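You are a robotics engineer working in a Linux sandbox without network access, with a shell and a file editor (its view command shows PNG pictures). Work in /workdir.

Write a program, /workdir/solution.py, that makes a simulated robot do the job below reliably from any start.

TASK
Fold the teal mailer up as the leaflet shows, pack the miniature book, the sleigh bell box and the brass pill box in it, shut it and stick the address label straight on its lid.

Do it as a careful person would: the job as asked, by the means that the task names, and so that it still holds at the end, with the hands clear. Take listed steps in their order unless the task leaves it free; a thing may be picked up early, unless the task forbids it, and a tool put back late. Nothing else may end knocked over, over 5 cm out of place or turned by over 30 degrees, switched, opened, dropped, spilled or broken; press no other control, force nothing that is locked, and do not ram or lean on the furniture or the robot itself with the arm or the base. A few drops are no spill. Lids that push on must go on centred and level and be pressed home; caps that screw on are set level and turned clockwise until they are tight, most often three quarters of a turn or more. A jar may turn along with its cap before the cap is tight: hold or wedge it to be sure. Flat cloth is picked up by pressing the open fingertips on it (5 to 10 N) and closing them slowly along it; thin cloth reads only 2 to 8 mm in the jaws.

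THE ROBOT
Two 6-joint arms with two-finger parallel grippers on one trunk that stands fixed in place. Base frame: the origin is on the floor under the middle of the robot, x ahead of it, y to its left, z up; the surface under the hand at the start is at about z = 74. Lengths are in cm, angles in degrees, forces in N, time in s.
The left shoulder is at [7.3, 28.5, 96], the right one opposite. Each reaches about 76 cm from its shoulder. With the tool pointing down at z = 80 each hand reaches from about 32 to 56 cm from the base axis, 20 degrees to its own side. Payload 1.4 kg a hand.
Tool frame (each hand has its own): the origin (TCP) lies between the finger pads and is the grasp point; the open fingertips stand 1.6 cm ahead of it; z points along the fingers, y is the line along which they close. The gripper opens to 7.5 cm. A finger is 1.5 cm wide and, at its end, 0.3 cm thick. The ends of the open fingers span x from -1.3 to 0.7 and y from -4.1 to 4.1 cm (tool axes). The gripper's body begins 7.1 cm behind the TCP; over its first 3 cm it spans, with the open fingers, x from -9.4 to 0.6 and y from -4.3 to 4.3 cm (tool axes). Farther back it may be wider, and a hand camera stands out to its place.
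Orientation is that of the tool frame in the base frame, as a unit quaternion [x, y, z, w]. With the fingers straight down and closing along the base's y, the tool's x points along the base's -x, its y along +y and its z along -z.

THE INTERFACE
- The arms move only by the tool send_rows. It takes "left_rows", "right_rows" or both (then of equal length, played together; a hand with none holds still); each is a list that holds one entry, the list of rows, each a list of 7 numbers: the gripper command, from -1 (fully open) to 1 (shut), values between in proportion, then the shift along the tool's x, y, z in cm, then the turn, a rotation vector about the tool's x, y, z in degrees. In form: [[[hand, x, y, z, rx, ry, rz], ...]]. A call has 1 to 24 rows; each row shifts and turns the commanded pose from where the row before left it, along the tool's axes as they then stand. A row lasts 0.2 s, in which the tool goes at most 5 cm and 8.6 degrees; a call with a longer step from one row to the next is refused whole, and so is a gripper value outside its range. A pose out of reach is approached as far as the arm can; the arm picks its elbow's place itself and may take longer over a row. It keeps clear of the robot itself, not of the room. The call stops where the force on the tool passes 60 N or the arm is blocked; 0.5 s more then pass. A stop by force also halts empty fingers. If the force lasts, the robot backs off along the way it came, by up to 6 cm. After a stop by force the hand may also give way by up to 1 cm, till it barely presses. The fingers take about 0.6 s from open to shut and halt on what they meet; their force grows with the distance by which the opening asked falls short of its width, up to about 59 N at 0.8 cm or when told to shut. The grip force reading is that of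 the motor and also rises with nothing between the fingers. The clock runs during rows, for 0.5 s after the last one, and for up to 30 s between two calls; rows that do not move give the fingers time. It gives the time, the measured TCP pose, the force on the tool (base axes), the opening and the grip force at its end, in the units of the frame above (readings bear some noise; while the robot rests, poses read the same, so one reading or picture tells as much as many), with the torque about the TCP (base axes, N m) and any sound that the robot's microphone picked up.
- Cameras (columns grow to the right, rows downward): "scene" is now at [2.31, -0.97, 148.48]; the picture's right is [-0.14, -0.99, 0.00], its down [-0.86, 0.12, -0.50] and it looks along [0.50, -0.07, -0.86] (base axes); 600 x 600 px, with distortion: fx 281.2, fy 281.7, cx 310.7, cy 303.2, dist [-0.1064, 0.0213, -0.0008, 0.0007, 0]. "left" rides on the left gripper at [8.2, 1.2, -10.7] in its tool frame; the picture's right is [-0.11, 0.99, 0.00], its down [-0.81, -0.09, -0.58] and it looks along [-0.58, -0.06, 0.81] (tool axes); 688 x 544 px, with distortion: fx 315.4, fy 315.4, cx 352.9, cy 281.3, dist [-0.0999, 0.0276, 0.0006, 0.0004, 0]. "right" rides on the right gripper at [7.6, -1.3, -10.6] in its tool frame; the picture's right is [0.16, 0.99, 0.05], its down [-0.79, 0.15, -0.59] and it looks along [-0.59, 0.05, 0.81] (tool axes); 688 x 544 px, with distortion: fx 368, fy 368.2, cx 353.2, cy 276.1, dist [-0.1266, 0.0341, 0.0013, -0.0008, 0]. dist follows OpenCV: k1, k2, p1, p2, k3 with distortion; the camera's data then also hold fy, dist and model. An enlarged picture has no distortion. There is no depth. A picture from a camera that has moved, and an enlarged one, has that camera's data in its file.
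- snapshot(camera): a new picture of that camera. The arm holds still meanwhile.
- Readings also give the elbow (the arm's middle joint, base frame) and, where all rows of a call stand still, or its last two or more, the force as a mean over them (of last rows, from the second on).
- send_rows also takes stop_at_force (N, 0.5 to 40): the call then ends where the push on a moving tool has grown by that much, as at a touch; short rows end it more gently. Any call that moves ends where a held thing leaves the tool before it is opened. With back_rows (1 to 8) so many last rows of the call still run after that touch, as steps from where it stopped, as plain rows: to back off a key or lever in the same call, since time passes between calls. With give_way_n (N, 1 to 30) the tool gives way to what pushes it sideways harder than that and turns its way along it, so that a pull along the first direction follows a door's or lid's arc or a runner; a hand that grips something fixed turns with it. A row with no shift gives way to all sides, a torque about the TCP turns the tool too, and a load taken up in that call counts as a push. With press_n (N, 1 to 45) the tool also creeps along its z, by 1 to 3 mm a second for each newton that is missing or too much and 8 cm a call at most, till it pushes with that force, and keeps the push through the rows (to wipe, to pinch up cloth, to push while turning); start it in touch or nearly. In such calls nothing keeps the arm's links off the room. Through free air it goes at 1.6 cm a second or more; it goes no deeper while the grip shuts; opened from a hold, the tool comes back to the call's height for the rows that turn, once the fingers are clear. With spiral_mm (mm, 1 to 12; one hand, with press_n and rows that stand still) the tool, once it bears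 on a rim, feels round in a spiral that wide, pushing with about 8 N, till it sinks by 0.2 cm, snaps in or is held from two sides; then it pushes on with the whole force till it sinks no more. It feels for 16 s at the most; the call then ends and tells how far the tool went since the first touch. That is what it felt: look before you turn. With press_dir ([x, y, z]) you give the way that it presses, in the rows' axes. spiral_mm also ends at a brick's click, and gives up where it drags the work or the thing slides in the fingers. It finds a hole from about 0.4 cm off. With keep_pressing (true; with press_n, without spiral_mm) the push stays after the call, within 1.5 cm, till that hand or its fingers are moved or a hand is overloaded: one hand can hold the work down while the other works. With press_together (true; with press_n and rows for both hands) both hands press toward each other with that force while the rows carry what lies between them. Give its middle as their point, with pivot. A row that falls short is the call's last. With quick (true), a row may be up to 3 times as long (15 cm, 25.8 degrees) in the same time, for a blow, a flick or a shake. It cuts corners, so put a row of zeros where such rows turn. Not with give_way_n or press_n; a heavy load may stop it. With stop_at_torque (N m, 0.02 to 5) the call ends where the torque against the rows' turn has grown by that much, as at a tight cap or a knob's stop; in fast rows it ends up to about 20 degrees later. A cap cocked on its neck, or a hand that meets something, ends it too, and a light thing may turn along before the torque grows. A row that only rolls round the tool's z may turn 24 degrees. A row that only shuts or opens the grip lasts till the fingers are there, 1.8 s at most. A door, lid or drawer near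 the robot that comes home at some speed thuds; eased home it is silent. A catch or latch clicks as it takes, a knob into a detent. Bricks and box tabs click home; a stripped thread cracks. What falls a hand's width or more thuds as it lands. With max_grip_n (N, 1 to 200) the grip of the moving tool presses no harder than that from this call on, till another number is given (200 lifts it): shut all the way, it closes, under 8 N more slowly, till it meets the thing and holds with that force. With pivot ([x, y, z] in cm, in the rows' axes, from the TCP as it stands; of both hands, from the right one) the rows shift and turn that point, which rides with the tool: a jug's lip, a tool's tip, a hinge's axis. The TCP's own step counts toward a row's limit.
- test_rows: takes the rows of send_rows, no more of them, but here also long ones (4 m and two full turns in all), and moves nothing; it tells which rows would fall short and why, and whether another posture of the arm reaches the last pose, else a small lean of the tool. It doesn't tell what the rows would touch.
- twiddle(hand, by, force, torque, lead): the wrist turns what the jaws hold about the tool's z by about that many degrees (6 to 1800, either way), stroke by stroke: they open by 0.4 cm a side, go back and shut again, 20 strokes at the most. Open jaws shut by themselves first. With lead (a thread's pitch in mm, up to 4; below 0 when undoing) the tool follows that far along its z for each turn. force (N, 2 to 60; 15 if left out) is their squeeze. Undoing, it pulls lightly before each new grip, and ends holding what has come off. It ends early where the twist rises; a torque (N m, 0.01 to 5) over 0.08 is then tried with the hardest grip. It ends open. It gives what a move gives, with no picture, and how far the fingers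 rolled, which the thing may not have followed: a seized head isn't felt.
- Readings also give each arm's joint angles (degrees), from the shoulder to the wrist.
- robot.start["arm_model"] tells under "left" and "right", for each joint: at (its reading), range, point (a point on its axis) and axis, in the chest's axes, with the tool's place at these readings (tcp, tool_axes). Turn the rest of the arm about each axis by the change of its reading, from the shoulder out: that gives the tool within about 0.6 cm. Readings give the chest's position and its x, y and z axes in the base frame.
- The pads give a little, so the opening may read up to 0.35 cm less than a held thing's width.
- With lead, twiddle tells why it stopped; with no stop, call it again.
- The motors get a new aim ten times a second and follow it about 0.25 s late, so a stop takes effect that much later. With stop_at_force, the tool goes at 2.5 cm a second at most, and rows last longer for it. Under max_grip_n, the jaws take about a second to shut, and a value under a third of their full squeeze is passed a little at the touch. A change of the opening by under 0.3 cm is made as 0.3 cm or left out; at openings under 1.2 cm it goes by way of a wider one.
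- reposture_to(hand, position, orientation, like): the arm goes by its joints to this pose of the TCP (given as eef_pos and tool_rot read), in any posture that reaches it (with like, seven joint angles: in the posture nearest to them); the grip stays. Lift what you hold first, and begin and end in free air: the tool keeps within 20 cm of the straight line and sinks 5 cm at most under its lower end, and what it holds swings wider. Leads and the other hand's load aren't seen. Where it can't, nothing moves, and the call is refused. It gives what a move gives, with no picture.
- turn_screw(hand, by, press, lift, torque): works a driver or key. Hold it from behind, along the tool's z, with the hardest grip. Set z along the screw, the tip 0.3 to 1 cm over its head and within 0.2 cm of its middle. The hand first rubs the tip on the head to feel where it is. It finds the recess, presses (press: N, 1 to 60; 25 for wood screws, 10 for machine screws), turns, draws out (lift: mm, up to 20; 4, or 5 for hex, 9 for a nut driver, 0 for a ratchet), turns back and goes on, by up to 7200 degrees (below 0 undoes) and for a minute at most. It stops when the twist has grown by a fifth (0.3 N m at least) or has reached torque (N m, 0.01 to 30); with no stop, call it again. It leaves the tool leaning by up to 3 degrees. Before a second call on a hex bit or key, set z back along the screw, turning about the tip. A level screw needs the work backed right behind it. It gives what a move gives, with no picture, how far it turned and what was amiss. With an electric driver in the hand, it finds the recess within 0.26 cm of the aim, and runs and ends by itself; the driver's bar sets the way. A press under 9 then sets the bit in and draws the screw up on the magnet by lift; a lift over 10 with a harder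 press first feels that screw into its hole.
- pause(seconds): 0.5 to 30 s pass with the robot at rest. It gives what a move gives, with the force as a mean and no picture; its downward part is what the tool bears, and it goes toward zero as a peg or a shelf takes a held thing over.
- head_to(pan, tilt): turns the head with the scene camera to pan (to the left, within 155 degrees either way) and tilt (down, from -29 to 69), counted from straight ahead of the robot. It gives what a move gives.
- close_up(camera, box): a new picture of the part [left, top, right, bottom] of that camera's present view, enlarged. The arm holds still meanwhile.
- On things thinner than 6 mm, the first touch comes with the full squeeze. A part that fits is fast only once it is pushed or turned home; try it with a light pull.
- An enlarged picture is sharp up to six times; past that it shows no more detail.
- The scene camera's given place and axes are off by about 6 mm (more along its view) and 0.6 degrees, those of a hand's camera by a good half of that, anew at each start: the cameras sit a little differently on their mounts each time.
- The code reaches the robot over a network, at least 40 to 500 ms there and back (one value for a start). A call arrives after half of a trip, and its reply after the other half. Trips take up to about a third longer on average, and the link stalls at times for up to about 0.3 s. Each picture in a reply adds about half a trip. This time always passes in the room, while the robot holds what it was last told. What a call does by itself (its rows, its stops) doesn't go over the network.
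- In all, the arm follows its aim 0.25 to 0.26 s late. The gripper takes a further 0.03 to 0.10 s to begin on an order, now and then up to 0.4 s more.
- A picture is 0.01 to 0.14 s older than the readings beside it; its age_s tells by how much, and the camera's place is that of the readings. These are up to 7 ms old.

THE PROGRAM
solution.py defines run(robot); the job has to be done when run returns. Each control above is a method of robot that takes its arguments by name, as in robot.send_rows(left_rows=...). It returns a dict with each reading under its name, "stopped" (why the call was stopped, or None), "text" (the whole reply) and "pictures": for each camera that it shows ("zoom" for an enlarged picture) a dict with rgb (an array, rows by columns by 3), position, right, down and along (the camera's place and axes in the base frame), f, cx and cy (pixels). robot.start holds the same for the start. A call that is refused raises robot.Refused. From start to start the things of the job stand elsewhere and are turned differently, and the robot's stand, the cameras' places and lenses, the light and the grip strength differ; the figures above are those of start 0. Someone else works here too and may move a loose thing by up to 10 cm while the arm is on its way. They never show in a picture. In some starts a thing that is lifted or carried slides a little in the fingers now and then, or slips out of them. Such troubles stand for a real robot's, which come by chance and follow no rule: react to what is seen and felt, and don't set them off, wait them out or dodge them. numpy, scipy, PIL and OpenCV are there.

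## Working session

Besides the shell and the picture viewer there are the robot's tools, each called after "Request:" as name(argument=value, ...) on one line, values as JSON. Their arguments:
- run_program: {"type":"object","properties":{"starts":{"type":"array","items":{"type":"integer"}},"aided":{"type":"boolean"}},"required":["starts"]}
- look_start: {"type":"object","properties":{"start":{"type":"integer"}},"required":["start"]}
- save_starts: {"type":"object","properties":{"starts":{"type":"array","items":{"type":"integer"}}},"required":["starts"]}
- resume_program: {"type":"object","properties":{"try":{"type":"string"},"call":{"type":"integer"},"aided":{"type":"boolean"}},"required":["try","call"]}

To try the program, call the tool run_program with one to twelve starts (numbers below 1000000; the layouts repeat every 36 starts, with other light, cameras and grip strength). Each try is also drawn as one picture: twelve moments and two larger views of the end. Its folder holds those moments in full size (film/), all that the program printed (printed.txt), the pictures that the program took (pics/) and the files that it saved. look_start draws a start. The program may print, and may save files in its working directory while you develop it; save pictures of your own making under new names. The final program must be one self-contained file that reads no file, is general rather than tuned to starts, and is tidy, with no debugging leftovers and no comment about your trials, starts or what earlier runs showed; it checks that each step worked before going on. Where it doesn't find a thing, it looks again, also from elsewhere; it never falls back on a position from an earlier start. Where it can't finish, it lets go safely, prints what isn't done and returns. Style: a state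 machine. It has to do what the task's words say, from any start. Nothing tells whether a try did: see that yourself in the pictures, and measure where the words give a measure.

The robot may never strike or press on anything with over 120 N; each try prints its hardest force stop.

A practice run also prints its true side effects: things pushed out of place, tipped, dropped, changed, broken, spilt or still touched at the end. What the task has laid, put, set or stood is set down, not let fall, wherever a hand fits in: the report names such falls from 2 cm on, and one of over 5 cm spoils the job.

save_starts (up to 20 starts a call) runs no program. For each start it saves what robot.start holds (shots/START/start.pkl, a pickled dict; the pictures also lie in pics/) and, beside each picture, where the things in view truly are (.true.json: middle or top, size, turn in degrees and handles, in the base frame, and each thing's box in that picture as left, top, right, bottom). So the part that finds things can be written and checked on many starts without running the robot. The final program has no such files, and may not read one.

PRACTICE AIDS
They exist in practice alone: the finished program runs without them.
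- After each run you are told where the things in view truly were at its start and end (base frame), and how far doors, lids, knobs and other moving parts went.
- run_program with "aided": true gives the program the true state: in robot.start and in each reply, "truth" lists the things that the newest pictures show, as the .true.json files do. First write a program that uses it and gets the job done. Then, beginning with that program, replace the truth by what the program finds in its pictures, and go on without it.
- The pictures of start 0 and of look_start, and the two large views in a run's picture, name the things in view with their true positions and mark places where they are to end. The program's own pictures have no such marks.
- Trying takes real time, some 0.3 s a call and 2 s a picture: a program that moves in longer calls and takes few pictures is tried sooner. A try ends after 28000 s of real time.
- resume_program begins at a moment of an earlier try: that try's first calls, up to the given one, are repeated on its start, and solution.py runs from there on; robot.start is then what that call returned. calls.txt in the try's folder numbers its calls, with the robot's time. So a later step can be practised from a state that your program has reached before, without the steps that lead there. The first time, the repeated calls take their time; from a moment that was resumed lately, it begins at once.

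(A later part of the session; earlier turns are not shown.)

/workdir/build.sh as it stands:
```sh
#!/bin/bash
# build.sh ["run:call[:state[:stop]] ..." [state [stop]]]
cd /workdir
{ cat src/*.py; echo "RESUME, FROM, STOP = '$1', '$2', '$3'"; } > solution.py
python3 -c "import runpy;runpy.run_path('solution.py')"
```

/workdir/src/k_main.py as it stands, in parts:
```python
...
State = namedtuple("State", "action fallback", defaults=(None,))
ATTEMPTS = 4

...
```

Request:
resume_program(try="105_start7", call=247)

```text
start 7: the program ran to its end; ended at 633 s after 45 calls; force stops 0; side effects: none; picture: runs/109_start7/film.png
truly, at the start (base frame, cm): teal mailer middle [28.2, -2.6, 73.2], turned -85.0 degrees; miniature book middle [37.7, -40.1, 74.4], turned -6.0 degrees; teal mailer inside top [28.6, -2.5, 73.3], turned -85.0 degrees; sleigh bell box middle [51.1, -35.2, 74.7], turned -110.0 degrees; brass pill box middle [44.8, -34.2, 74.5], turned 94.0 degrees; address label middle [25.7, 36.3, 80.5], turned -50.0 degrees; mailing carton right flap middle [46.3, 38.8, 82.3], turned to 5.0 degrees (shut -90.0, open 60.0); label feeder middle [28.6, 38.7, 76.8], turned -50.0 degrees; mailing carton front flap middle [55.9, 43.7, 82.8], turned to 6.0 degrees (shut -90.0, open 60.0); mailing carton back flap middle [53.5, 31.0, 82.8], turned to 4.0 degrees (shut -90.0, open 60.0); mailing carton middle [54.7, 37.3, 76.1], turned 169.0 degrees; mailing carton left flap middle [63.1, 35.7, 82.3], turned to 7.0 degrees (shut -90.0, open 60.0); teal mailer left inner wall middle [26.4, 17.3, 73.2], turned to 0.0 degrees (shut 90.0, open 0.0); order tray middle [44.9, -37.0, 73.7], turned -82.0 degrees; teal mailer left wall top middle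 [26.7, 13.9, 73.2], turned to 0.0 degrees (shut 90.0, open 0.0); teal mailer left back ear middle [36.0, 10.3, 73.2], turned to 0.0 degrees (shut 90.0, open 0.0)
truly, at the end (base frame, cm): teal mailer middle [41.0, 5.6, 73.2], turned -96.0 degrees; miniature book middle [37.7, -40.1, 74.4], turned -6.0 degrees; teal mailer inside top [41.4, 5.5, 73.3], turned -96.0 degrees; sleigh bell box middle [51.1, -35.2, 74.7], turned -110.0 degrees; brass pill box middle [44.8, -34.2, 74.5], turned 94.0 degrees; address label middle [25.7, 36.3, 80.5], turned -50.0 degrees; label feeder middle [28.6, 38.7, 76.8], turned -50.0 degrees; mailing carton right flap middle [46.3, 38.8, 82.3], turned to 5.0 degrees (shut -90.0, open 60.0); mailing carton front flap middle [55.9, 43.7, 82.8], turned to 6.0 degrees (shut -90.0, open 60.0); order tray middle [44.9, -37.0, 73.7], turned -82.0 degrees; mailing carton back flap middle [53.5, 31.0, 82.8], turned to 4.0 degrees (shut -90.0, open 60.0); teal mailer left inner wall middle [42.9, 25.4, 73.2], turned to 0.0 degrees (shut 90.0, open 0.0); teal mailer left front ear middle [35.7, 18.3, 76.1], turned to -1.3 degrees (shut 90.0, open 0.0); mailing carton middle [54.7, 37.3, 76.1], turned 169.0 degrees; teal mailer left wall top middle [42.6, 22.0, 73.2], turned to -0.0 degrees (shut 90.0, open 0.0); mailing carton left flap middle [63.1, 35.7, 82.3], turned to 7.0 degrees (shut -90.0, open 60.0)
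truly, parts that move: mailing carton right flap turns from -90 (shut) to 60 (open) degrees: 5 at the start, 5 to 5 on the way, 5 at the end; mailing carton front flap turns from -90 (shut) to 60 (open) degrees: 6 at the start, 6 to 6 on the way, 6 at the end; mailing carton back flap turns from -90 (shut) to 60 (open) degrees: 4 at the start, 4 to 4 on the way, 4 at the end; mailing carton left flap turns from -90 (shut) to 60 (open) degrees: 7 at the start, 7 to 7 on the way, 7 at the end; teal mailer left inner wall turns from 90 (shut) to 0 (open) degrees: 0 at the start, 0 to 0 on the way, 0 at the end; teal mailer left wall top turns from 90 (shut) to 0 (open) degrees: 0 at the start, 0 to 0 on the way, -0 at the end; teal mailer left back ear turns from 90 (shut) to 0 (open) degrees: 0 at the start, -1.4 to 0 on the way, -1.4 at the end; teal mailer left front ear turns from 90 (shut) to 0 (open) degrees: -1.4 at the start, -1.4 to -1.3 on the way, -1.3 at the end
Trouble trying to make room for the right ears: x
Not done: make room for the right ears
```

```bash
cd /workdir && ./ly 109_start7; ./build.sh "105_start20:296::room_for_the_left_side"; sed -i 's/^ATTEMPTS = 4/ATTEMPTS = 1/' solution.py
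```

```text
[247] STATE make room for the right ears 
[256] 22 [4.46, 0.26, (0.26, 26.8), (0.26, 26.6), (0.26, 26.6), 0.26]
[262] 22 [4.54, 0.26, (0.26, 24.8), (0.26, 25.0), (0.26, 24.8), 0.26]
[268] 30 [4.5, 0.26, (0.26, 31.0), (0.26, 31.8), (0.26, 31.1), 0.26]
[274] 15 [4.49, 0.26, (0.26, 17.8), (0.26, 17.5), (0.26, 17.4), 0.26]
[280] 10 [4.51, 0.29, (0.29, 8.1), (0.29, 8.4), (0.29, 8.1), 0.29]
[286] 22 [4.54, 0.26, (0.26, 25.3), (0.26, 25.0), (0.26, 25.2), 0.26]
[287] TROUBLE ['slide_box:1641', 'grip_front:1629'] x
[292] END cpu 1.6
```

Request:
resume_program(try="105_start20", call=296, aided=true)

```text
start 20: the program ran to its end; ended at 803 s after 61 calls; force stops 0; side effects: none; picture: runs/110_start20/film.png
truly, at the start (base frame, cm): teal mailer middle [45.1, -0.3, 74.3], turned -69.0 degrees; miniature book middle [41.9, -32.5, 75.7], turned -178.0 degrees; teal mailer inside top [45.5, -0.2, 74.5], turned -69.0 degrees; sleigh bell box middle [57.2, -36.9, 75.9], turned 88.0 degrees; brass pill box middle [49.4, -32.5, 75.6], turned 61.0 degrees; address label middle [35.0, 37.6, 81.7], turned -113.0 degrees; label feeder middle [38.4, 36.1, 77.9], turned -113.0 degrees; teal mailer left inner wall middle [38.2, 18.3, 74.3], turned to 0.0 degrees (shut 90.0, open 0.0); mailing carton front flap middle [57.8, 27.6, 83.9], turned to 6.0 degrees (shut -90.0, open 60.0); mailing carton left flap middle [61.1, 37.9, 83.5], turned to 7.0 degrees (shut -90.0, open 60.0); teal mailer left wall top middle [39.4, 15.1, 74.3], turned to 0.0 degrees (shut 90.0, open 0.0); teal mailer left outer wall middle [40.6, 11.8, 74.3], turned to -0.0 degrees (shut 90.0, open 0.0); order tray middle [49.2, -34.7, 74.8], turned -92.0 degrees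; teal mailer left front ear middle [32.5, 7.9, 74.3], turned to -0.0 degrees (shut 90.0, open 0.0); teal mailer left back ear middle [49.2, 14.1, 74.3], turned to 0.0 degrees (shut 90.0, open 0.0); mailing carton middle [63.9, 29.8, 77.3], turned -71.0 degrees
truly, at the end (base frame, cm): teal mailer middle [43.1, 4.0, 74.3], turned -89.0 degrees; miniature book middle [41.9, -32.5, 75.7], turned -178.0 degrees; teal mailer inside top [43.5, 4.0, 74.5], turned -89.0 degrees; sleigh bell box middle [57.2, -36.9, 75.9], turned 88.0 degrees; brass pill box middle [49.4, -32.5, 75.6], turned 61.0 degrees; address label middle [35.0, 37.6, 81.7], turned -113.0 degrees; label feeder middle [38.4, 36.1, 77.9], turned -113.0 degrees; order tray middle [49.2, -34.7, 74.8], turned -92.0 degrees; teal mailer left inner wall middle [42.7, 23.9, 74.4], turned to 0.2 degrees (shut 90.0, open 0.0); mailing carton front flap middle [59.0, 27.6, 83.9], turned to 6.7 degrees (shut -90.0, open 60.0); mailing carton left flap middle [63.0, 37.7, 83.5], turned to 7.0 degrees (shut -90.0, open 60.0); teal mailer left lid wing middle [49.3, 15.1, 86.4], turned to 0.1 degrees (shut 90.0, open 0.0); teal mailer left wall top middle [42.7, 20.4, 74.4], turned to 0.4 degrees (shut 90.0, open 0.0); teal mailer left front ear middle [39.6, 13.2, 77.4], turned to 93.1 degrees (shut 90.0, open 0.0); teal mailer left outer wall middle [42.8, 17.0, 74.3], turned to 0.4 degrees (shut 90.0, open 0.0); teal mailer left back ear middle [46.3, 13.5, 77.4], turned to 89.8 degrees (shut 90.0, open 0.0)
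truly, parts that move: teal mailer left inner wall turns from 90 (shut) to 0 (open) degrees: 0 at the start, 0 to 0.8 on the way, 0.2 at the end; mailing carton front flap turns from -90 (shut) to 60 (open) degrees: 6 at the start, 6 to 6.7 on the way, 6.7 at the end; mailing carton left flap turns from -90 (shut) to 60 (open) degrees: 7 at the start, 7 to 7 on the way, 7 at the end; teal mailer left wall top turns from 90 (shut) to 0 (open) degrees: 0 at the start, 0 to 0.6 on the way, 0.4 at the end; teal mailer left outer wall turns from 90 (shut) to 0 (open) degrees: -0 at the start, -0.9 to 2.7 on the way, 0.4 at the end; teal mailer left front ear turns from 90 (shut) to 0 (open) degrees: -0 at the start, -1.7 to 158.3 on the way, 93.1 at the end; teal mailer left back ear turns from 90 (shut) to 0 (open) degrees: 0 at the start, -3.4 to 153.2 on the way, 89.8 at the end; teal mailer back wall turns from 90 (shut) to 0 (open) degrees: -0 at the start, -0.2 to 87.8 on the way, 87.8 at the end
```

```bash
cd /workdir && ./lx 110_start20 320 | sed -E 's/(Wr|[FB]E[lr])=[-0-9]+ ?//g'
```

```text
[320] tipshift [0.28 -0.22 0.08] [-0.12 0.04 0.07]
[320] LOOK [42.7 4.7] -89.6 front=87 back=83 509/644 back:13/53 @42.9,3.8,-90
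[326] rolling Tr=68 Ir=46 @42.9,3.9,-90 | [8.9 -0.2 5.5] [0.8 -0.6 -1.9] 3.2
[328] 135 Ir=54 @42.9,3.9,-90 | [8.5 -0.3 3.9] [0.9 -0.7 -0.6] 2.95
[330] low Ir=67 @42.9,3.9,-90 | [8.2 -0.4 0.7] [0.9 -0.5 -0.6] 3.6
[332] squeezed Tr=69 Ir=111 @42.9,3.8,-90 | [9.4 -0.4 0.7] [1.1 -0.7 1.4] 0.9
[335] TEXT ['heard: click, click']
[336] leaned Tr=84 Ir=97 @43.1,3.9,-89 | [9.5 1.3 0.9] [-0.6 9.2 -7.2] 0.97
[338] palm 3 [9.5 -4.5 7.3] @43.1,3.9,-89 | [9.5 1.3 0.8] [-1. 12.1 -13.3] 0.94
[340] palm 10 [9.5 -4.5 7.2] @43.1,3.9,-89 | [9.5 1.3 0.7] [-0.7 13.6 -20.3] 0.94
[342] palm 17 [9.6 -4.7 6.8] @43.1,3.9,-89 | [9.6 1. 0.2] [-0.3 14.2 -25.9] 0.97
[344] palm 24 [9.6 -4.8 6.6] @43.1,4.0,-89 | [9.7 0.9 0. ] [0.2 15.6 -32.6] 0.97
[346] released @43.1,4.0,-89 | [9.4 3. 8.3] [0.1 -1.1 1.2] 3.96
[356] LOOK [42.9 4.8] -88.1 Or=90 Tr=10 Ir=108 439/497 Or:0/2 @43.1,4.0,-89
[356] clicks 2
[357] END cpu 6.52
```

```bash
cd /workdir && wc src/*.py && cat build.sh && cat sub.py && cat src/a_base.py src/d_rig.py
```

```text
    46    121    950 src/a_base.py
    50    356   2835 src/b_arm.py
   113    682   5297 src/c_model.py
   299   1837  15781 src/d_rig.py
   382   2649  20495 src/e_vision.py
   181   1137  10070 src/f_job.py
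   220   1478  11685 src/g_0hand.py
   350   2172  19175 src/g_fold.py
   111    676   5587 src/h_pack.py
   142    720   7035 src/i_lid.py
   156   1025   8475 src/j_label.py
    87    526   5116 src/k_main.py
    12     71    652 src/y_try.py
    71    554   4329 src/z_dev.py
  2220  14004 117482 total
#!/bin/bash
# build.sh ["run:call[:state[:stop]] ..." [state [stop]]]
cd /workdir
{ cat src/*.py; echo "RESUME, FROM, STOP = '$1', '$2', '$3'"; } > solution.py
python3 -c "import runpy;runpy.run_path('solution.py')"
import glob
def sub(a,b,n=1):
    hits=[f for f in glob.glob('/workdir/src/*.py') if a in open(f).read()]
    assert len(hits)==1,(a,hits)
    s=open(hits[0]).read(); assert n==0 or s.count(a)==n,(a,s.count(a))
    open(hits[0],'w').write(s.replace(a,b))
def cut(f,a,b,new):
    s=open('/workdir/src/'+f).read(); i=s.index(a); j=s.index(b,i) if b else len(s); open('/workdir/src/'+f,'w').write(s[:i]+new+s[j:])
import math
import re
from collections import namedtuple
from contextlib import suppress
from functools import partial
from itertools import product

import numpy as np
import cv2
from scipy.spatial.transform import Rotation
from scipy.optimize import least_squares

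HANDS = ("left", "right")
X, Y, Z = np.eye(3)


def unit(v):
    v = np.asarray(v, float)
    return v / np.linalg.norm(v)


def turn(axis, degrees):
    return cv2.Rodrigues(np.radians(degrees) * np.asarray(axis, float))[0]


def rotvec(R):
    return np.degrees(Rotation.from_matrix(R[:3, :3]).as_rotvec())


def pose(R=np.eye(3), p=(0, 0, 0)):
    T = np.eye(4)
    T[:3, :3], T[:3, 3] = R, p
    return T


def inv(T):
    return pose(T[:3, :3].T, -T[:3, :3].T @ T[:3, 3])


def apply(T, points):
    return np.asarray(points, float) @ T[:3, :3].T + T[:3, 3]


def about(point, axis, degrees):
    R = turn(axis, degrees)
    return pose(R, point - R @ np.asarray(point, float))


class Trouble(Exception):
    """A step of the job cannot be carried out."""


OPEN = 7.5
FRICTION_LAG = np.array([0.14, 0.33, 0.27, 0.2, 0.3, 0.3])
JOINT_STIFFNESS = np.array([78.0, 78.0, 78.0, 11.0, 11.0, 11.0])
TIP, FLANK, PALM = np.array([(0.1, 0.0, 1.6), (-1.6, 0.0, 0.9), (0.0, 0.0, -7.1)])
MID_POSTURE = np.array([0.0, 30.0, 100.0, 35.0, 0.0, 0.0])
# Spreads of an arm's errors: joint zeros, gains and bends, swivel play, link lengths, base, camera aim.
ARM_SPREAD = np.repeat([2.5, 0.25, 0.2, 0.15, 0.23, 0.9, 0.8, 0.3], [6, 6, 6, 1, 4, 3, 3, 3])


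def twist(x, centre=np.zeros(3)):
    return pose(p=x[:3]) @ about(centre, x[3:], 1.0)


def block(xs, ys, zs):
    return np.array(list(product(xs, ys, zs)), float)


def between(A, B, share):
    return pose(A[:3, :3] @ turn(rotvec(inv(A) @ B), share), A[:3, 3] + share * (B[:3, 3] - A[:3, 3]))


def apart(A, B):
    return np.linalg.norm(A[:3, 3] - B[:3, 3]), np.linalg.norm(rotvec(inv(A) @ B))


class Boxes:
    """Obstacles, each given by a frame and the corners that it bounds."""

    def __init__(self, boxes):
        self.frames = np.array([inv(frame) for frame, _ in boxes])
        self.low, self.high = (np.array([[bound(corners, 0)] for _, corners in boxes]) for bound in (np.min, np.max))

    def gaps(self, points):
        """Each point's distance from the nearest box, negative inside."""
        local = points @ self.frames[:, :3, :3].transpose(0, 2, 1) + self.frames[:, None, :3, 3]
        beyond = np.maximum(self.low - local, local - self.high)
        return (np.linalg.norm(np.maximum(beyond, 0), axis=2) + np.minimum(beyond.max(2), 0)).min(0)


CHEST = Boxes([(np.eye(4), block((-12, 15), (-42, 42), (79, 84))),
               *((pose(p=(6, y, 84)), block((-5, 5), (-5, 5), (0, 16))) for y in (-30, 30))])
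# Shifts of the hand at the start and at the end of a swing.
DETOURS = sorted(product((0 * Z, 8 * Z, 15 * Z, 8 * X, 8 * Z - 7 * X), repeat=2), key=lambda pair: np.abs(pair).sum())

# A hand's pose, its opening (None keeps it) and the force in newtons that its fingertips exert there.
Station = namedtuple("Station", "pose opening push", defaults=(None, (0.0, 0.0, 0.0)))


class Arm:
    """An arm's readings and command, and the calibration that links them to the hand's true pose."""

    def __init__(self, start, name):
        self.name, self.side = name, 1 if name == "right" else -1
        self.kinematics = Kinematics(start, name)
        self.read(start)
        self.command, self.grip, self.adrift = self.reading, self.opening, True
        self.given_mount = inv(self.reading) @ Picture(start["pictures"][name]).T
        self.camera_at = self.given_mount[:3, 3]
        self.errors, self.lead = np.zeros(len(ARM_SPREAD)), np.zeros(6)
        self.sightings = []
        self.aim, self.push = self.pose(), np.zeros(3)

    def read(self, reply):
        self.reading = pose(Rotation.from_quat(reply[self.name + "_tool_rot"]).as_matrix(),
                            reply[self.name + "_eef_pos"])
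        self.opening = reply[self.name + "_opening"]
        self.force = np.array(reply[self.name + "_contact_force"])

    def mount(self):
        return pose(self.given_mount[:3, :3] @ turn(self.errors[29:], 1.0), self.camera_at)

    def model(self, q, play, slopes=False):
        """The true tool pose at these joint readings, and if asked how it changes with the errors."""
        e = self.errors
        swing = (q - MID_POSTURE - [35 * self.side, 0, 0, 0, 0, 0]) / [50, 50, 50, 50, 50, 80]
        T, points, axes = self.kinematics.chain(
            q + e[:6] + e[6:12] * swing + e[12:18] * swing ** 2 + np.eye(6)[0] * e[18] * play)
        links = np.diff(points[:5], axis=0) / self.kinematics.lengths[:, None]
        T = twist(e[23:29], points[0]) @ pose(p=e[19:23] @ links) @ T
        if not slopes:
            return T
        camera = T @ self.mount()
        joints = np.c_[np.radians(np.cross(axes, camera[:3, 3] - points)), axes]
        base = np.c_[np.radians(np.cross(np.eye(3), camera[:3, 3] - points[0])), np.eye(3)]
        return T, np.vstack([joints, joints * swing[:, None], joints * swing[:, None] ** 2, joints[0] * play,
                             np.c_[links, 0 * links], np.eye(6)[:3], base,
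                             np.c_[np.zeros((3, 3)), camera[:3, :3].T]]).T

    def play(self):
        return self.lead[0] / FRICTION_LAG[0]

    def at(self, q):
        return self.model(q, self.play())

    def pose(self):
        return self.at(self.kinematics.solve(self.reading)[0])

    def joints_for(self, T):
        """The joint readings at which the hand truly has this pose, and their spare range."""
        q, spare = self.kinematics.solve(T)
        for _ in range(3):
            q, spare = self.kinematics.solve(self.kinematics.chain(q + self.errors[:6])[0]
                                             @ inv(self.model(q, self.play())) @ T, self.errors[:6])
        return q, spare

    def within_reach(self, T, spot=TIP, spare=3.0, most=20):
        """The pose, leaned toward the shoulder and rolled about a spot of the hand as far as the joints need."""
        point = apply(T, spot)
        axis = unit(np.cross(point - self.kinematics.base, Z))
        for lean in range(most):
            option = about(point, axis, lean) @ T
            q, left = self.joints_for(option)
            excess = abs(q[5]) + spare + 0.5 - self.kinematics.range[5, 1]
            if 0 < excess < 15:
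                option = option @ about(spot, Z, -excess * np.sign(q[5]))
                left = self.joints_for(option)[1]
            if left >= spare:
                return option
        return T

    def give(self, q, spot=TIP):
        """By how many degrees each joint yields to a newton at a spot of the hand, along each axis."""
        T, points, axes = self.kinematics.chain(q)
        return np.degrees(np.cross(axes, apply(T, spot) - points) / 100 / JOINT_STIFFNESS[:, None])

    def pushing(self):
        """The force that the fingertips exert, from how far the joints lag behind their command."""
        q, wanted = (self.kinematics.solve(T)[0] for T in (self.reading, self.command))
        return np.linalg.lstsq(self.give(q), wanted - self.lead - q, rcond=None)[0]

    def solids(self):
        """Convex hulls around the arm; the first five, the gripper, show in its own camera."""
        T, half = self.pose(), self.opening / 2
        parts = [block((-9.7, 0.9), (-4.6, 4.6), (-10.5, -6.8))]
        for s in (-1, 1):
            parts += [np.vstack([block((-0.6, 0.8), (half - 0.15, half + 0.45), (1.75,)),
                                 block((-6.5, 0.9), (half - 0.15, half + 2.2), (-4.4,))]) * [1, s, 1],
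                      block((-9.6, 0.9), (half - 0.15, half + 2.4), (-7, -4.2)) * [1, s, 1]]
        parts += [block((-8, -1), (-3.5, 3.5), (-20, -10)),
                  np.vstack([block((-1, 0), (-1.2, 1.2), (-13, -10)),
                             self.camera_at + block((-2, 3), (-2.3, 2.3), (-3.5, 1))])]
        joints, cube = self.kinematics.chain(self.kinematics.solve(T)[0])[1], block(*[(-4, 4)] * 3)
        return [apply(T, part) for part in parts] + [np.vstack([a + cube, b + cube])
                                                     for a, b in zip(joints[1:4], joints[2:5])]

    def gaps(self, q, opening, obstacles):
        """About how many cm a posture keeps from the joints' ends, and each part from the chest and obstacles."""
        def balls(T, joints):
            return np.vstack([joints[2:5], (joints[2] + joints[3]) / 2, apply(T, parts)])

        parts = np.vstack([self.camera_at, block((-8, -4.4, -1), (-3.5, 3.5), (-8,)),
                           *(block((x,), (-opening / 2, opening / 2), (z,)) for x, z in ((-1.5, -3), (0, 1)))])
        radii = np.repeat([4, 2, 0.6], [4, 9, 2])
        true = balls(self.at(q), self.kinematics.chain(q + self.errors[:6])[1])
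        chest = np.minimum(CHEST.gaps(true), CHEST.gaps(balls(*self.kinematics.chain(q)[:2]))) - 1.5
        nearest = np.minimum(obstacles.gaps(true), chest)
        return np.r_[((self.kinematics.range - q[:, None]) * [-1, 1]).min() / 3, nearest - radii]

    def room(self, T, obstacles):
        """The least of those gaps at a pose, the fingers' apart."""
        q, spare = self.joints_for(T)
        return min(spare / 3, self.gaps(q, OPEN, obstacles)[:-4].min())

    def camera_room(self, station):
        """How far the camera keeps from the chest in the pose that is commanded to get a station's push."""
        q = self.joints_for(station.pose)[0]
        return CHEST.gaps(apply(self.kinematics.chain(q + self.give(q) @ station.push)[0], [self.camera_at]))[0] - 4

    def way(self, end, opening, obstacles, speed):
        """Postures, a row apart, that lead to an end posture directly or else by the freest detour."""
        start, best = self.joints_for(self.aim)[0], None
        wanted = np.minimum(np.minimum(self.gaps(start, opening, obstacles), self.gaps(end, opening, obstacles)), 2.5)
        for first, last in DETOURS:
            marks = [start, *(self.joints_for(pose(p=shift) @ self.at(q))[0]
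                              for shift, q in ((first, start), (last, end)) if np.any(shift)), end]
            postures = []
            for a, b in zip(marks, marks[1:]):
                poses = [self.at(q) for q in np.linspace(a, b, 5)]
                rows = 4 * max(max(np.divide(apart(A, B), (0.2 * speed, 7.6))) for A, B in zip(poses, poses[1:]))
                postures += [*np.linspace(a, b, max(1, math.ceil(rows)) + 1)[1:]]
            lack = max((wanted - self.gaps(q, opening, obstacles)).max() for q in postures)
            if best is None or lack < best[0] - 0.3:
                best = lack, postures
            if best[0] < 0.6:
                break
        log('way', self.name, best[0], first, last) if best[0] > .6 else 0
        return best[1]

    def calibrate(self):
        """Fits the errors to the camera poses that were measured against the mailer."""
        for _ in range(5):
            H, g = np.diag(ARM_SPREAD ** -2.0), -self.errors / ARM_SPREAD ** 2
            for q, play, seen, spread in self.sightings:
                T, J = self.model(q, play, slopes=True)
                camera = T @ self.mount()
                miss = np.r_[seen[:3, 3] - camera[:3, 3], rotvec(seen @ inv(camera))]
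                weight = np.linalg.inv(spread + 0.08 ** 2 * np.eye(6))
                H, g = H + J.T @ weight @ J, g + J.T @ weight @ miss
            self.errors = self.errors + np.linalg.solve(H, g)


class Rig:
    """Moves the hands along paths of true poses and takes pictures."""

    def __init__(self, robot):
        self.robot = robot
        self.left, self.right = (Arm(robot.start, name) for name in HANDS)
        self.arms = {-1: self.left, 1: self.right}
        self.scene_mount = np.eye(4)
        self.clicks = 0

    def take(self, reply):
        for arm in self.arms.values():
            arm.read(reply)
        self.clicks += reply["text"].count("click")
        return reply

    def wait(self, seconds=0.5):
        self.take(self.robot.pause(seconds=seconds))

    def move(self, paths, speed=10.0, bearing=TIP, **options):
        """Leads hands through their stations or plain poses, all in step; bearing is the spot that pushes."""
        tracks = {arm: [Station(arm.aim, arm.grip, arm.push)] for arm in paths}
        for stations in zip(*paths.values()):
            legs = {}
            for arm, station in zip(paths, stations):
                start, (T, opening, push) = tracks[arm][-1], station if isinstance(station, tuple) else Station(station)
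                legs[arm] = (start, Station(T, start.opening if opening is None else opening, np.array(push, float)))
            rows = max(max(np.divide((*apart(a.pose, b.pose), np.linalg.norm(a.push - b.push)),
                                     (0.2 * speed, min(7.0, 2.5 + 0.5 * speed), 2.5))) for a, b in legs.values())
            rows = max(1, math.ceil(rows - 0.02))
            for arm, (a, b) in legs.items():
                tracks[arm] += [Station(between(a.pose, b.pose, share), a.opening + share * (b.opening - a.opening),
                                        a.push + share * (b.push - a.push)) for share in np.arange(1, rows + 1) / rows]
        return self.follow({arm: track[1:] for arm, track in tracks.items()}, bearing, **options)

    def follow(self, tracks, bearing=TIP, **options):
        tracks = {arm: [Station(arm.within_reach(T), *rest) for T, *rest in track] for arm, track in tracks.items()}
        joints = {arm: [arm.joints_for(T) for T, _, _ in [Station(arm.aim)] + track] for arm, track in tracks.items()}
        for arm, postures in joints.items():
            worst = min(postures[1:], key=lambda posture: posture[1])
            if worst[1] < 0.5:
                raise Trouble(f"the {arm.name} hand cannot reach along its path (joints {worst[0].round()})")
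        first = 0
        while first < len(next(iter(tracks.values()))):
            rows = {arm.name + "_rows": [[self.row(arm, track[k], joints[arm][k][0], joints[arm][k + 1][0], bearing)
                                          for k in range(first, min(first + 24, len(track)))]]
                    for arm, track in tracks.items()}
            reply = self.take(self.robot.send_rows(**rows, **options))
            let_go = re.search(r"row (\d+).*held thing left", reply["text"])
            first += int(let_go[1]) if let_go else 24
            if reply["stopped"] or "out of reach" in reply["text"]:
                for arm in tracks:
                    arm.command, arm.adrift = arm.reading, True
                    if not let_go:
                        arm.aim, arm.push = arm.pose(), np.zeros(3)
                if not let_go:
                    raise Trouble(f"a move was cut short ({reply['stopped'] or 'out of reach'})")

    def anchor(self, arm):
        """Gives a resting arm its commanded pose anew, since a stopped call leaves that pose in doubt."""
        self.take(self.robot.reposture_to(hand=arm.name, position=arm.command[:3, 3].tolist(),
                                          orientation=Rotation.from_matrix(arm.command[:3, :3]).as_quat().tolist()))
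        arm.adrift = False

    @staticmethod
    def row(arm, station, before, after, bearing):
        """The row for one step; each joint's command leads by what friction and the push hold it back."""
        arm.aim, arm.grip, arm.push = station
        arm.lead = np.clip(arm.lead + after - before, -FRICTION_LAG, FRICTION_LAG)
        command = arm.kinematics.chain(after + arm.lead + arm.give(after, bearing) @ arm.push)[0]
        step = inv(arm.command) @ command
        shift, spin = step[:3, 3], rotvec(step)
        share = 1 / max(1.0, np.linalg.norm(shift) / 4.9, np.linalg.norm(spin) / 8.5)
        arm.command = arm.command @ pose(turn(spin, share), shift * share)
        return [float(v) for v in (np.clip(1 - 2 * arm.grip / OPEN, -1, 1), *shift * share, *spin * share)]

    def picture(self, arm=None, box=None):
        """A picture from a hand's camera or the head's, with the camera's calibrated pose."""
        name = arm.name if arm else "scene"
        if box is None:
            picture = Picture(self.robot.snapshot(camera=name)["pictures"][name])
        else:
            picture = Picture(self.robot.close_up(camera=name, box=[int(v) for v in box])["pictures"]["zoom"])
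        picture.arm = arm
        if arm:
            arm.reading = picture.T @ inv(arm.given_mount)
            picture.T = arm.pose() @ arm.mount()
        else:
            picture.T = picture.T @ self.scene_mount
        for other in self.arms.values():
            picture.hide(other.solids()[:5] if other is arm else other.solids())
        return picture
```

```bash
cd /workdir && cat src/g_0hand.py
```

```text
def sided(side, outward, back, heading=90.0):
    """A hand's orientation in the mailer's frame, given for the right hand and mirrored for the left."""
    return hand((side * outward, back), 90 + side * (heading - 90))


def pointing(wrist, bulge):
    """The orientation with the wrist in one direction from the fingertips and the bulge toward another."""
    z = -unit(wrist)
    x = -unit(bulge - z * (z @ bulge))
    return np.c_[x, np.cross(z, x), z]


def fingertip(R, toward, opening):
    """The inner corner of the finger that lies farther along a direction."""
    return TIP + np.sign(R[:, 1] @ toward) * opening / 2 * Y


class Crease:
    """Places and directions about one panel's crease, in the mailer's frame."""

    def __init__(self, name, angles, along):
        parent, point, outward, _ = PANELS[name]
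        place = folded(angles)[parent]
        self.centre = apply(place, np.array([*point, CARD / 2]) + along * np.abs(np.cross(outward, Z)))
        self.flat, self.up = place[:3, :3] @ outward, place[:3, 2]

    def out(self, angle):
        return polar(1, angle) @ [self.flat, self.up]

    def at(self, angle, radius, lift=0.0):
        return self.centre + radius * self.out(angle) + lift * self.out(angle + 90)


def flipped(room):
    return [(-x, *rest) for x, *rest in room]


# Free space that the hands need beside the mailer, as balls (x, y, z, radius) in its frame.
ROOM_FOR_BACK = [(-25, y, 4, 1.5) for y in (-5, 4)] + [(-34, 0, 10.4, 2.8), (-32, -3, 18, 5), (23, 7, 4.5, 2.6)]
ROOM_FOR_EARS = [(-24, y, 7, 4) for y in (-14, -6, 6)] + [(-25, 15, 9, 4), (-29, 12, 14, 3)]
ROOM_FOR_FLAP = [(26, y, 1, 1.2) for y in (-2, 2)] + [(32, y, 7, 3.7) for y in (-12, -6, 0, 8)]
ROOM_FOR_PACKING = [(19, y, 1, 3) for y in (-6, 0, 6, 12)]
ROOM_FOR_LID = [(-27, y, 12.5, 3) for y in (2, 8, 14)] + [(-16, y, 3, 3) for y in (-6, 0, 6)]
# Nooks in the blank's edge that take a fingertip: x, y, z and the direction in which each opens.
NOOKS = {s: [(s * x, y, 0, 90 + s * (way - 90)) for x, y, way in
             ((15.7, -6.85, -45), (11.2, 12.65, 22), (15.7, 6.85, 45), (9.5, 23.5, 37))] for s in (-1, 1)}
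NOOK_PAIRS = [(NOOKS[-1][1], NOOKS[1][1])] + [(NOOKS[s][0], other) for s in (-1, 1) for other in NOOKS[-s][1:]]


class Handling(Bench):
    """Ways to hold the mailer and to move it about."""

    def station(self, point, R, opening=None, push=(0, 0, 0), spot=TIP):
        """A station that is given in the mailer's frame."""
        return Station(self.mailer.T @ tip_at(point, R, spot), opening, self.mailer.T[:3, :3] @ push)

    def pin(self, arm, point, R, opening=0.0, force=26.0):
        """Presses the mailer onto the table with a hand's fingertips."""
        point = np.array([*point, CARD][:3])
        R = max((turn(X, -lean) @ R for lean in range(0, 16, 3)),
                key=lambda R: min(arm.camera_room(self.station(point, R, push=-force * Z)), 1.2))
        for _ in range(3):
            place = self.mailer.T
            self.swing({arm: self.station(point + 6 * Z - 4 * R[:, 2], R, opening)})
            self.look(slide=1.0)
            if apart(place, self.mailer.T)[0] < 1.5:
                break
        self.sight(arm)
        self.rig.move({arm: [self.station(point + 1.5 * Z, R)]})
        self.rig.move({arm: [self.station(point - 0.5 * Z, R)]}, 3)
        for load in (8, force):
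            self.feel(f'pin before {load}', arm)
            self.rig.move({arm: [self.station(point - 0.65 * Z, R, push=-load * Z)]}, 4)
            if apart(arm.pose() @ pose(p=TIP), arm.aim @ pose(p=TIP))[0] > 2.2:
                raise Trouble("the fingertips slip off the mailer")
        self.feel('pinned', arm)

    def withdraw(self, *sides):
        """Takes hands to rest one after the other, first lifting one that pins the mailer."""
        for arm in map(self.arms.get, sides):
            if arm.push[2] < 0:
                self.rig.move({arm: [pose(p=shift) @ arm.aim for shift in (0.6 * Z, 2 * Z, 7 * Z - 4 * arm.aim[:3, 2])]})
            self.rest(arm)

    def work(self, arm, stations, speed):
        """Moves one hand while the other, which pins the mailer, leans against half of its push."""
        other = self.arms[-arm.side]
        braces = [Station(other.aim, None, np.r_[-0.5 * np.asarray(push)[:2], other.push[2]]) for _, _, push in stations]
        self.rig.move({arm: stations, other: braces}, speed)

    def steer(self, arm, stations, speed, most=5.0):
        """Works along stations, adding to each one's push most of what held the hand short of the last."""
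        extra = np.zeros(3)
        for T, opening, push in stations:
            self.work(arm, [Station(T, opening, push + extra)], speed)
            self.peek(f'steer {(arm.pose() - arm.aim)[:3, 3].round(1)}', arm)
            extra = np.clip(extra + 0.7 * (arm.pushing() - arm.push), -most, most)

    def clearance(self, room):
        """A function that tells for a place by how much the mailer and the room beside it run into things."""
        places = np.array([*folded(self.mailer.angles).values()])
        rim = [(*apply(places[k], point), 1.8) for point, k in zip(RIM[::5], RIM_PANEL[::5]) if math.hypot(*point[:2]) > 10]
        balls = np.array(rim + list(room))
        weights = np.repeat([2.0, 1.0], [len(rim), len(room)])
        pillars = [(Boxes([(frame, np.vstack([corners + 99 * Z, corners - 99 * Z]))]),
                    apply(frame, corners)[:, 2].max() - self.table) for frame, corners in self.fixtures.values()]

        def crowding(T):
            overlap = weights * np.max([np.minimum(balls[:, 3] - pillar.gaps(apply(T, balls[:, :3])), 4 * (top + balls[:, 3] - balls[:, 2]))
                              for pillar, top in pillars], axis=0)
            return sum(part.max(initial=0) ** 2 for part in (overlap[balls[:, 0] > 0], overlap[balls[:, 0] <= 0]))

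        return crowding

    def best_place(self, ideal, room, yaws=(0,)):
        """The place near an ideal one that leaves the most room."""
        crowding = self.clearance(room)

        def shifted(x, y, yaw):
            return twist([x, y, 0, 0, 0, yaw], ideal[:3, 3]) @ ideal

        return shifted(*min(product(range(0, 4), range(-20, 23), yaws),
                            key=lambda move: crowding(shifted(*move)) + np.square(np.divide(move, (3, 18, 6))).sum()))

    def plan_drag(self, goal, pairs):
        """Chooses a pair of holds, and for each hand the most upright orientation that has room."""
        places = [self.mailer.T, goal]
        obstacles, halfway = [self.obstacles(place=place) for place in places], between(*places, 0.5)

        def hooks(arm, hold, line):
            swivel = math.degrees(math.atan2(*(apply(halfway, hold[:3]) - arm.kinematics.base)[1::-1]))
            for heading, lean in product(range(-90, 91, 30), (-12, 0, 8, 16, 24, 32)):
                R = turn(Z, swivel) @ hand((-lean, 0), heading)
                merit = min(1.5, np.linalg.norm(line) / 2 - np.abs(unit(line) @ R) @ (10.7, 4, 0))
                if merit > 0:
                    merit = min(merit, *(arm.room(tip_at(apply(place, hold[:3] + lift * Z), R), around)
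                                         for place, around in zip(places, obstacles) for lift in (0, 5)))
                    yield merit - 0.03 * abs(lean) - 0.2 * abs(unit(line) @ R[:, 0]), (hold, R)

        plans = []
        for rank, pair in enumerate(pairs):
            holds = sorted(np.array(pair), key=lambda hold: -apply(halfway, hold[:3])[1])
            line = halfway[:3, :3] @ (holds[0] - holds[1])[:3]
            if unit(line)[1] > 0.55:
                merits, chosen = zip(*(max(hooks(arm, hold, line), key=lambda found: found[0])
                                       for arm, hold in zip(self.arms.values(), holds)))
                plans.append((min(merits) + unit(line)[1] - 0.3 * (rank > 0), dict(zip(self.arms.values(), chosen))))
        if not plans:
            raise Trouble("the mailer offers no hold for both hands")
        log('plan', *[(round(float(m), 1), *[(*h[:2].tolist(), round(math.degrees(math.acos(-R[2, 2] * .999999)))) for h, R in p.values()]) for m, p in sorted(plans, key=lambda p: -p[0])[:1]])
        return max(plans, key=lambda plan: plan[0])[1]

    def drag(self, goal, pairs, squeeze=0.0):
        """Slides the mailer to a place between both hands' fingertips, which skim the table without rubbing on it."""
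        start, hooks = self.mailer.T, self.plan_drag(goal, pairs)
        lifts = dict.fromkeys(hooks, 0.0)

        def on(arm, share, out=0.0, lift=0.0, down=0.0):
            (hold, R), T = hooks[arm], between(start, goal, share)
            outward, lowest = T[:3, :3] @ turn(Z, hold[3]) @ X, TIP - np.clip(3 * R[2], -1, 1) * (0.4, 0.2, 0)
            return Station(tip_at(apply(T, hold[:3]) + out * outward + (lift + lifts[arm]) * Z, R, lowest),
                           0.0, -down * Z - squeeze * (out == 0) * outward)

        def both(steps, speed):
            self.rig.move({arm: [on(arm, *step) for step in steps] for arm in hooks}, speed)

        self.swing({arm: on(arm, 0, 1.5, 6) for arm in hooks})
        both([(0, 1.5, 1.2)], 10)
        both([(0, 1.5, 0), (0, 1.5, -0.4, 1.0)], 2)
        levels = {arm: arm.pose()[2, 3] + 0.05 for arm in hooks}
        lifts.update({arm: levels[arm] - on(arm, 0).pose[2, 3] for arm in hooks})
        log('touch', np.array([*lifts.values()]))
        travel = 0.1 + max(apart(on(arm, 0).pose, on(arm, 1).pose)[0] for arm in hooks)
        shares = np.linspace(0, 1 + 0.3 / travel, math.ceil(travel / 1.5) + 1)
        for step in [(0, 1.5), *zip(shares), (shares[-1],)]:
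            both([step], 3)
            log('skim', *[np.r_[(arm.pose() - arm.aim)[:2, 3], arm.pose()[2, 3] - levels[arm], lifts[arm]] for arm in hooks])
            for arm in hooks:
                height = arm.pose()[2, 3] - levels[arm]
                if np.linalg.norm((arm.aim - arm.pose())[:2, 3]) > 0.7:
                    lifts[arm] += 0.1
                    levels[arm] += max(height, 0)
                elif height > 0.13:
                    lifts[arm] -= height - 0.07
        both([(1, 0.6), (1, 1.0, 1.0)], 3)
        both([(1, 1.5, 7)], 12)
        self.mailer.T = goal
        self.rest(*hooks)
        self.look(slide=3)
        log('dragged', goal[:2, 3], rotvec(goal)[2], truth_text())

    def work_place(self, nearest, span, room):
        """A place nearby, within a span from right to left if it can be, where the mailer faces the robot."""
        self.look()
        x, y = np.clip(apply(self.mailer.T, 5 * Y)[:2] - (5, 0), (nearest, span[0]), (43, span[1]))
        goal = self.best_place(pose(turn(Z, -90), (x, y, self.table)), room, range(-9, 10, 3))
        log('goal', goal[:2, 3], rotvec(goal)[2])
        return goal

    def lies_at(self, goal, slack=1.0):
        return np.divide(apart(self.mailer.T, goal), (1.3, 3.5)).max() < slack

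    def place_blank(self):
        """Turns the blank to face the robot, stroke by stroke, and slides it to where it has room."""
        if self.mailer.angles["front"] > 60:
            return self.slide_box((-3, 5), ROOM_FOR_BACK)
        goal, slack = self.work_place(39.5, (-3, 5), ROOM_FOR_BACK), 1.0
        for _ in range(8):
            if self.lies_at(goal, slack):
                return True
            step, askew = goal, apart(self.mailer.T, goal)[1]
            if askew > 40:
                middle = pose(p=5 * Y)
                step = self.best_place(between(self.mailer.T @ middle, goal @ middle, 1 / math.ceil(askew / 40)) @ inv(middle), [])
            elif self.lies_at(goal, 4):
                slack += 0.5
            self.drag(step, NOOK_PAIRS)
        return False
```

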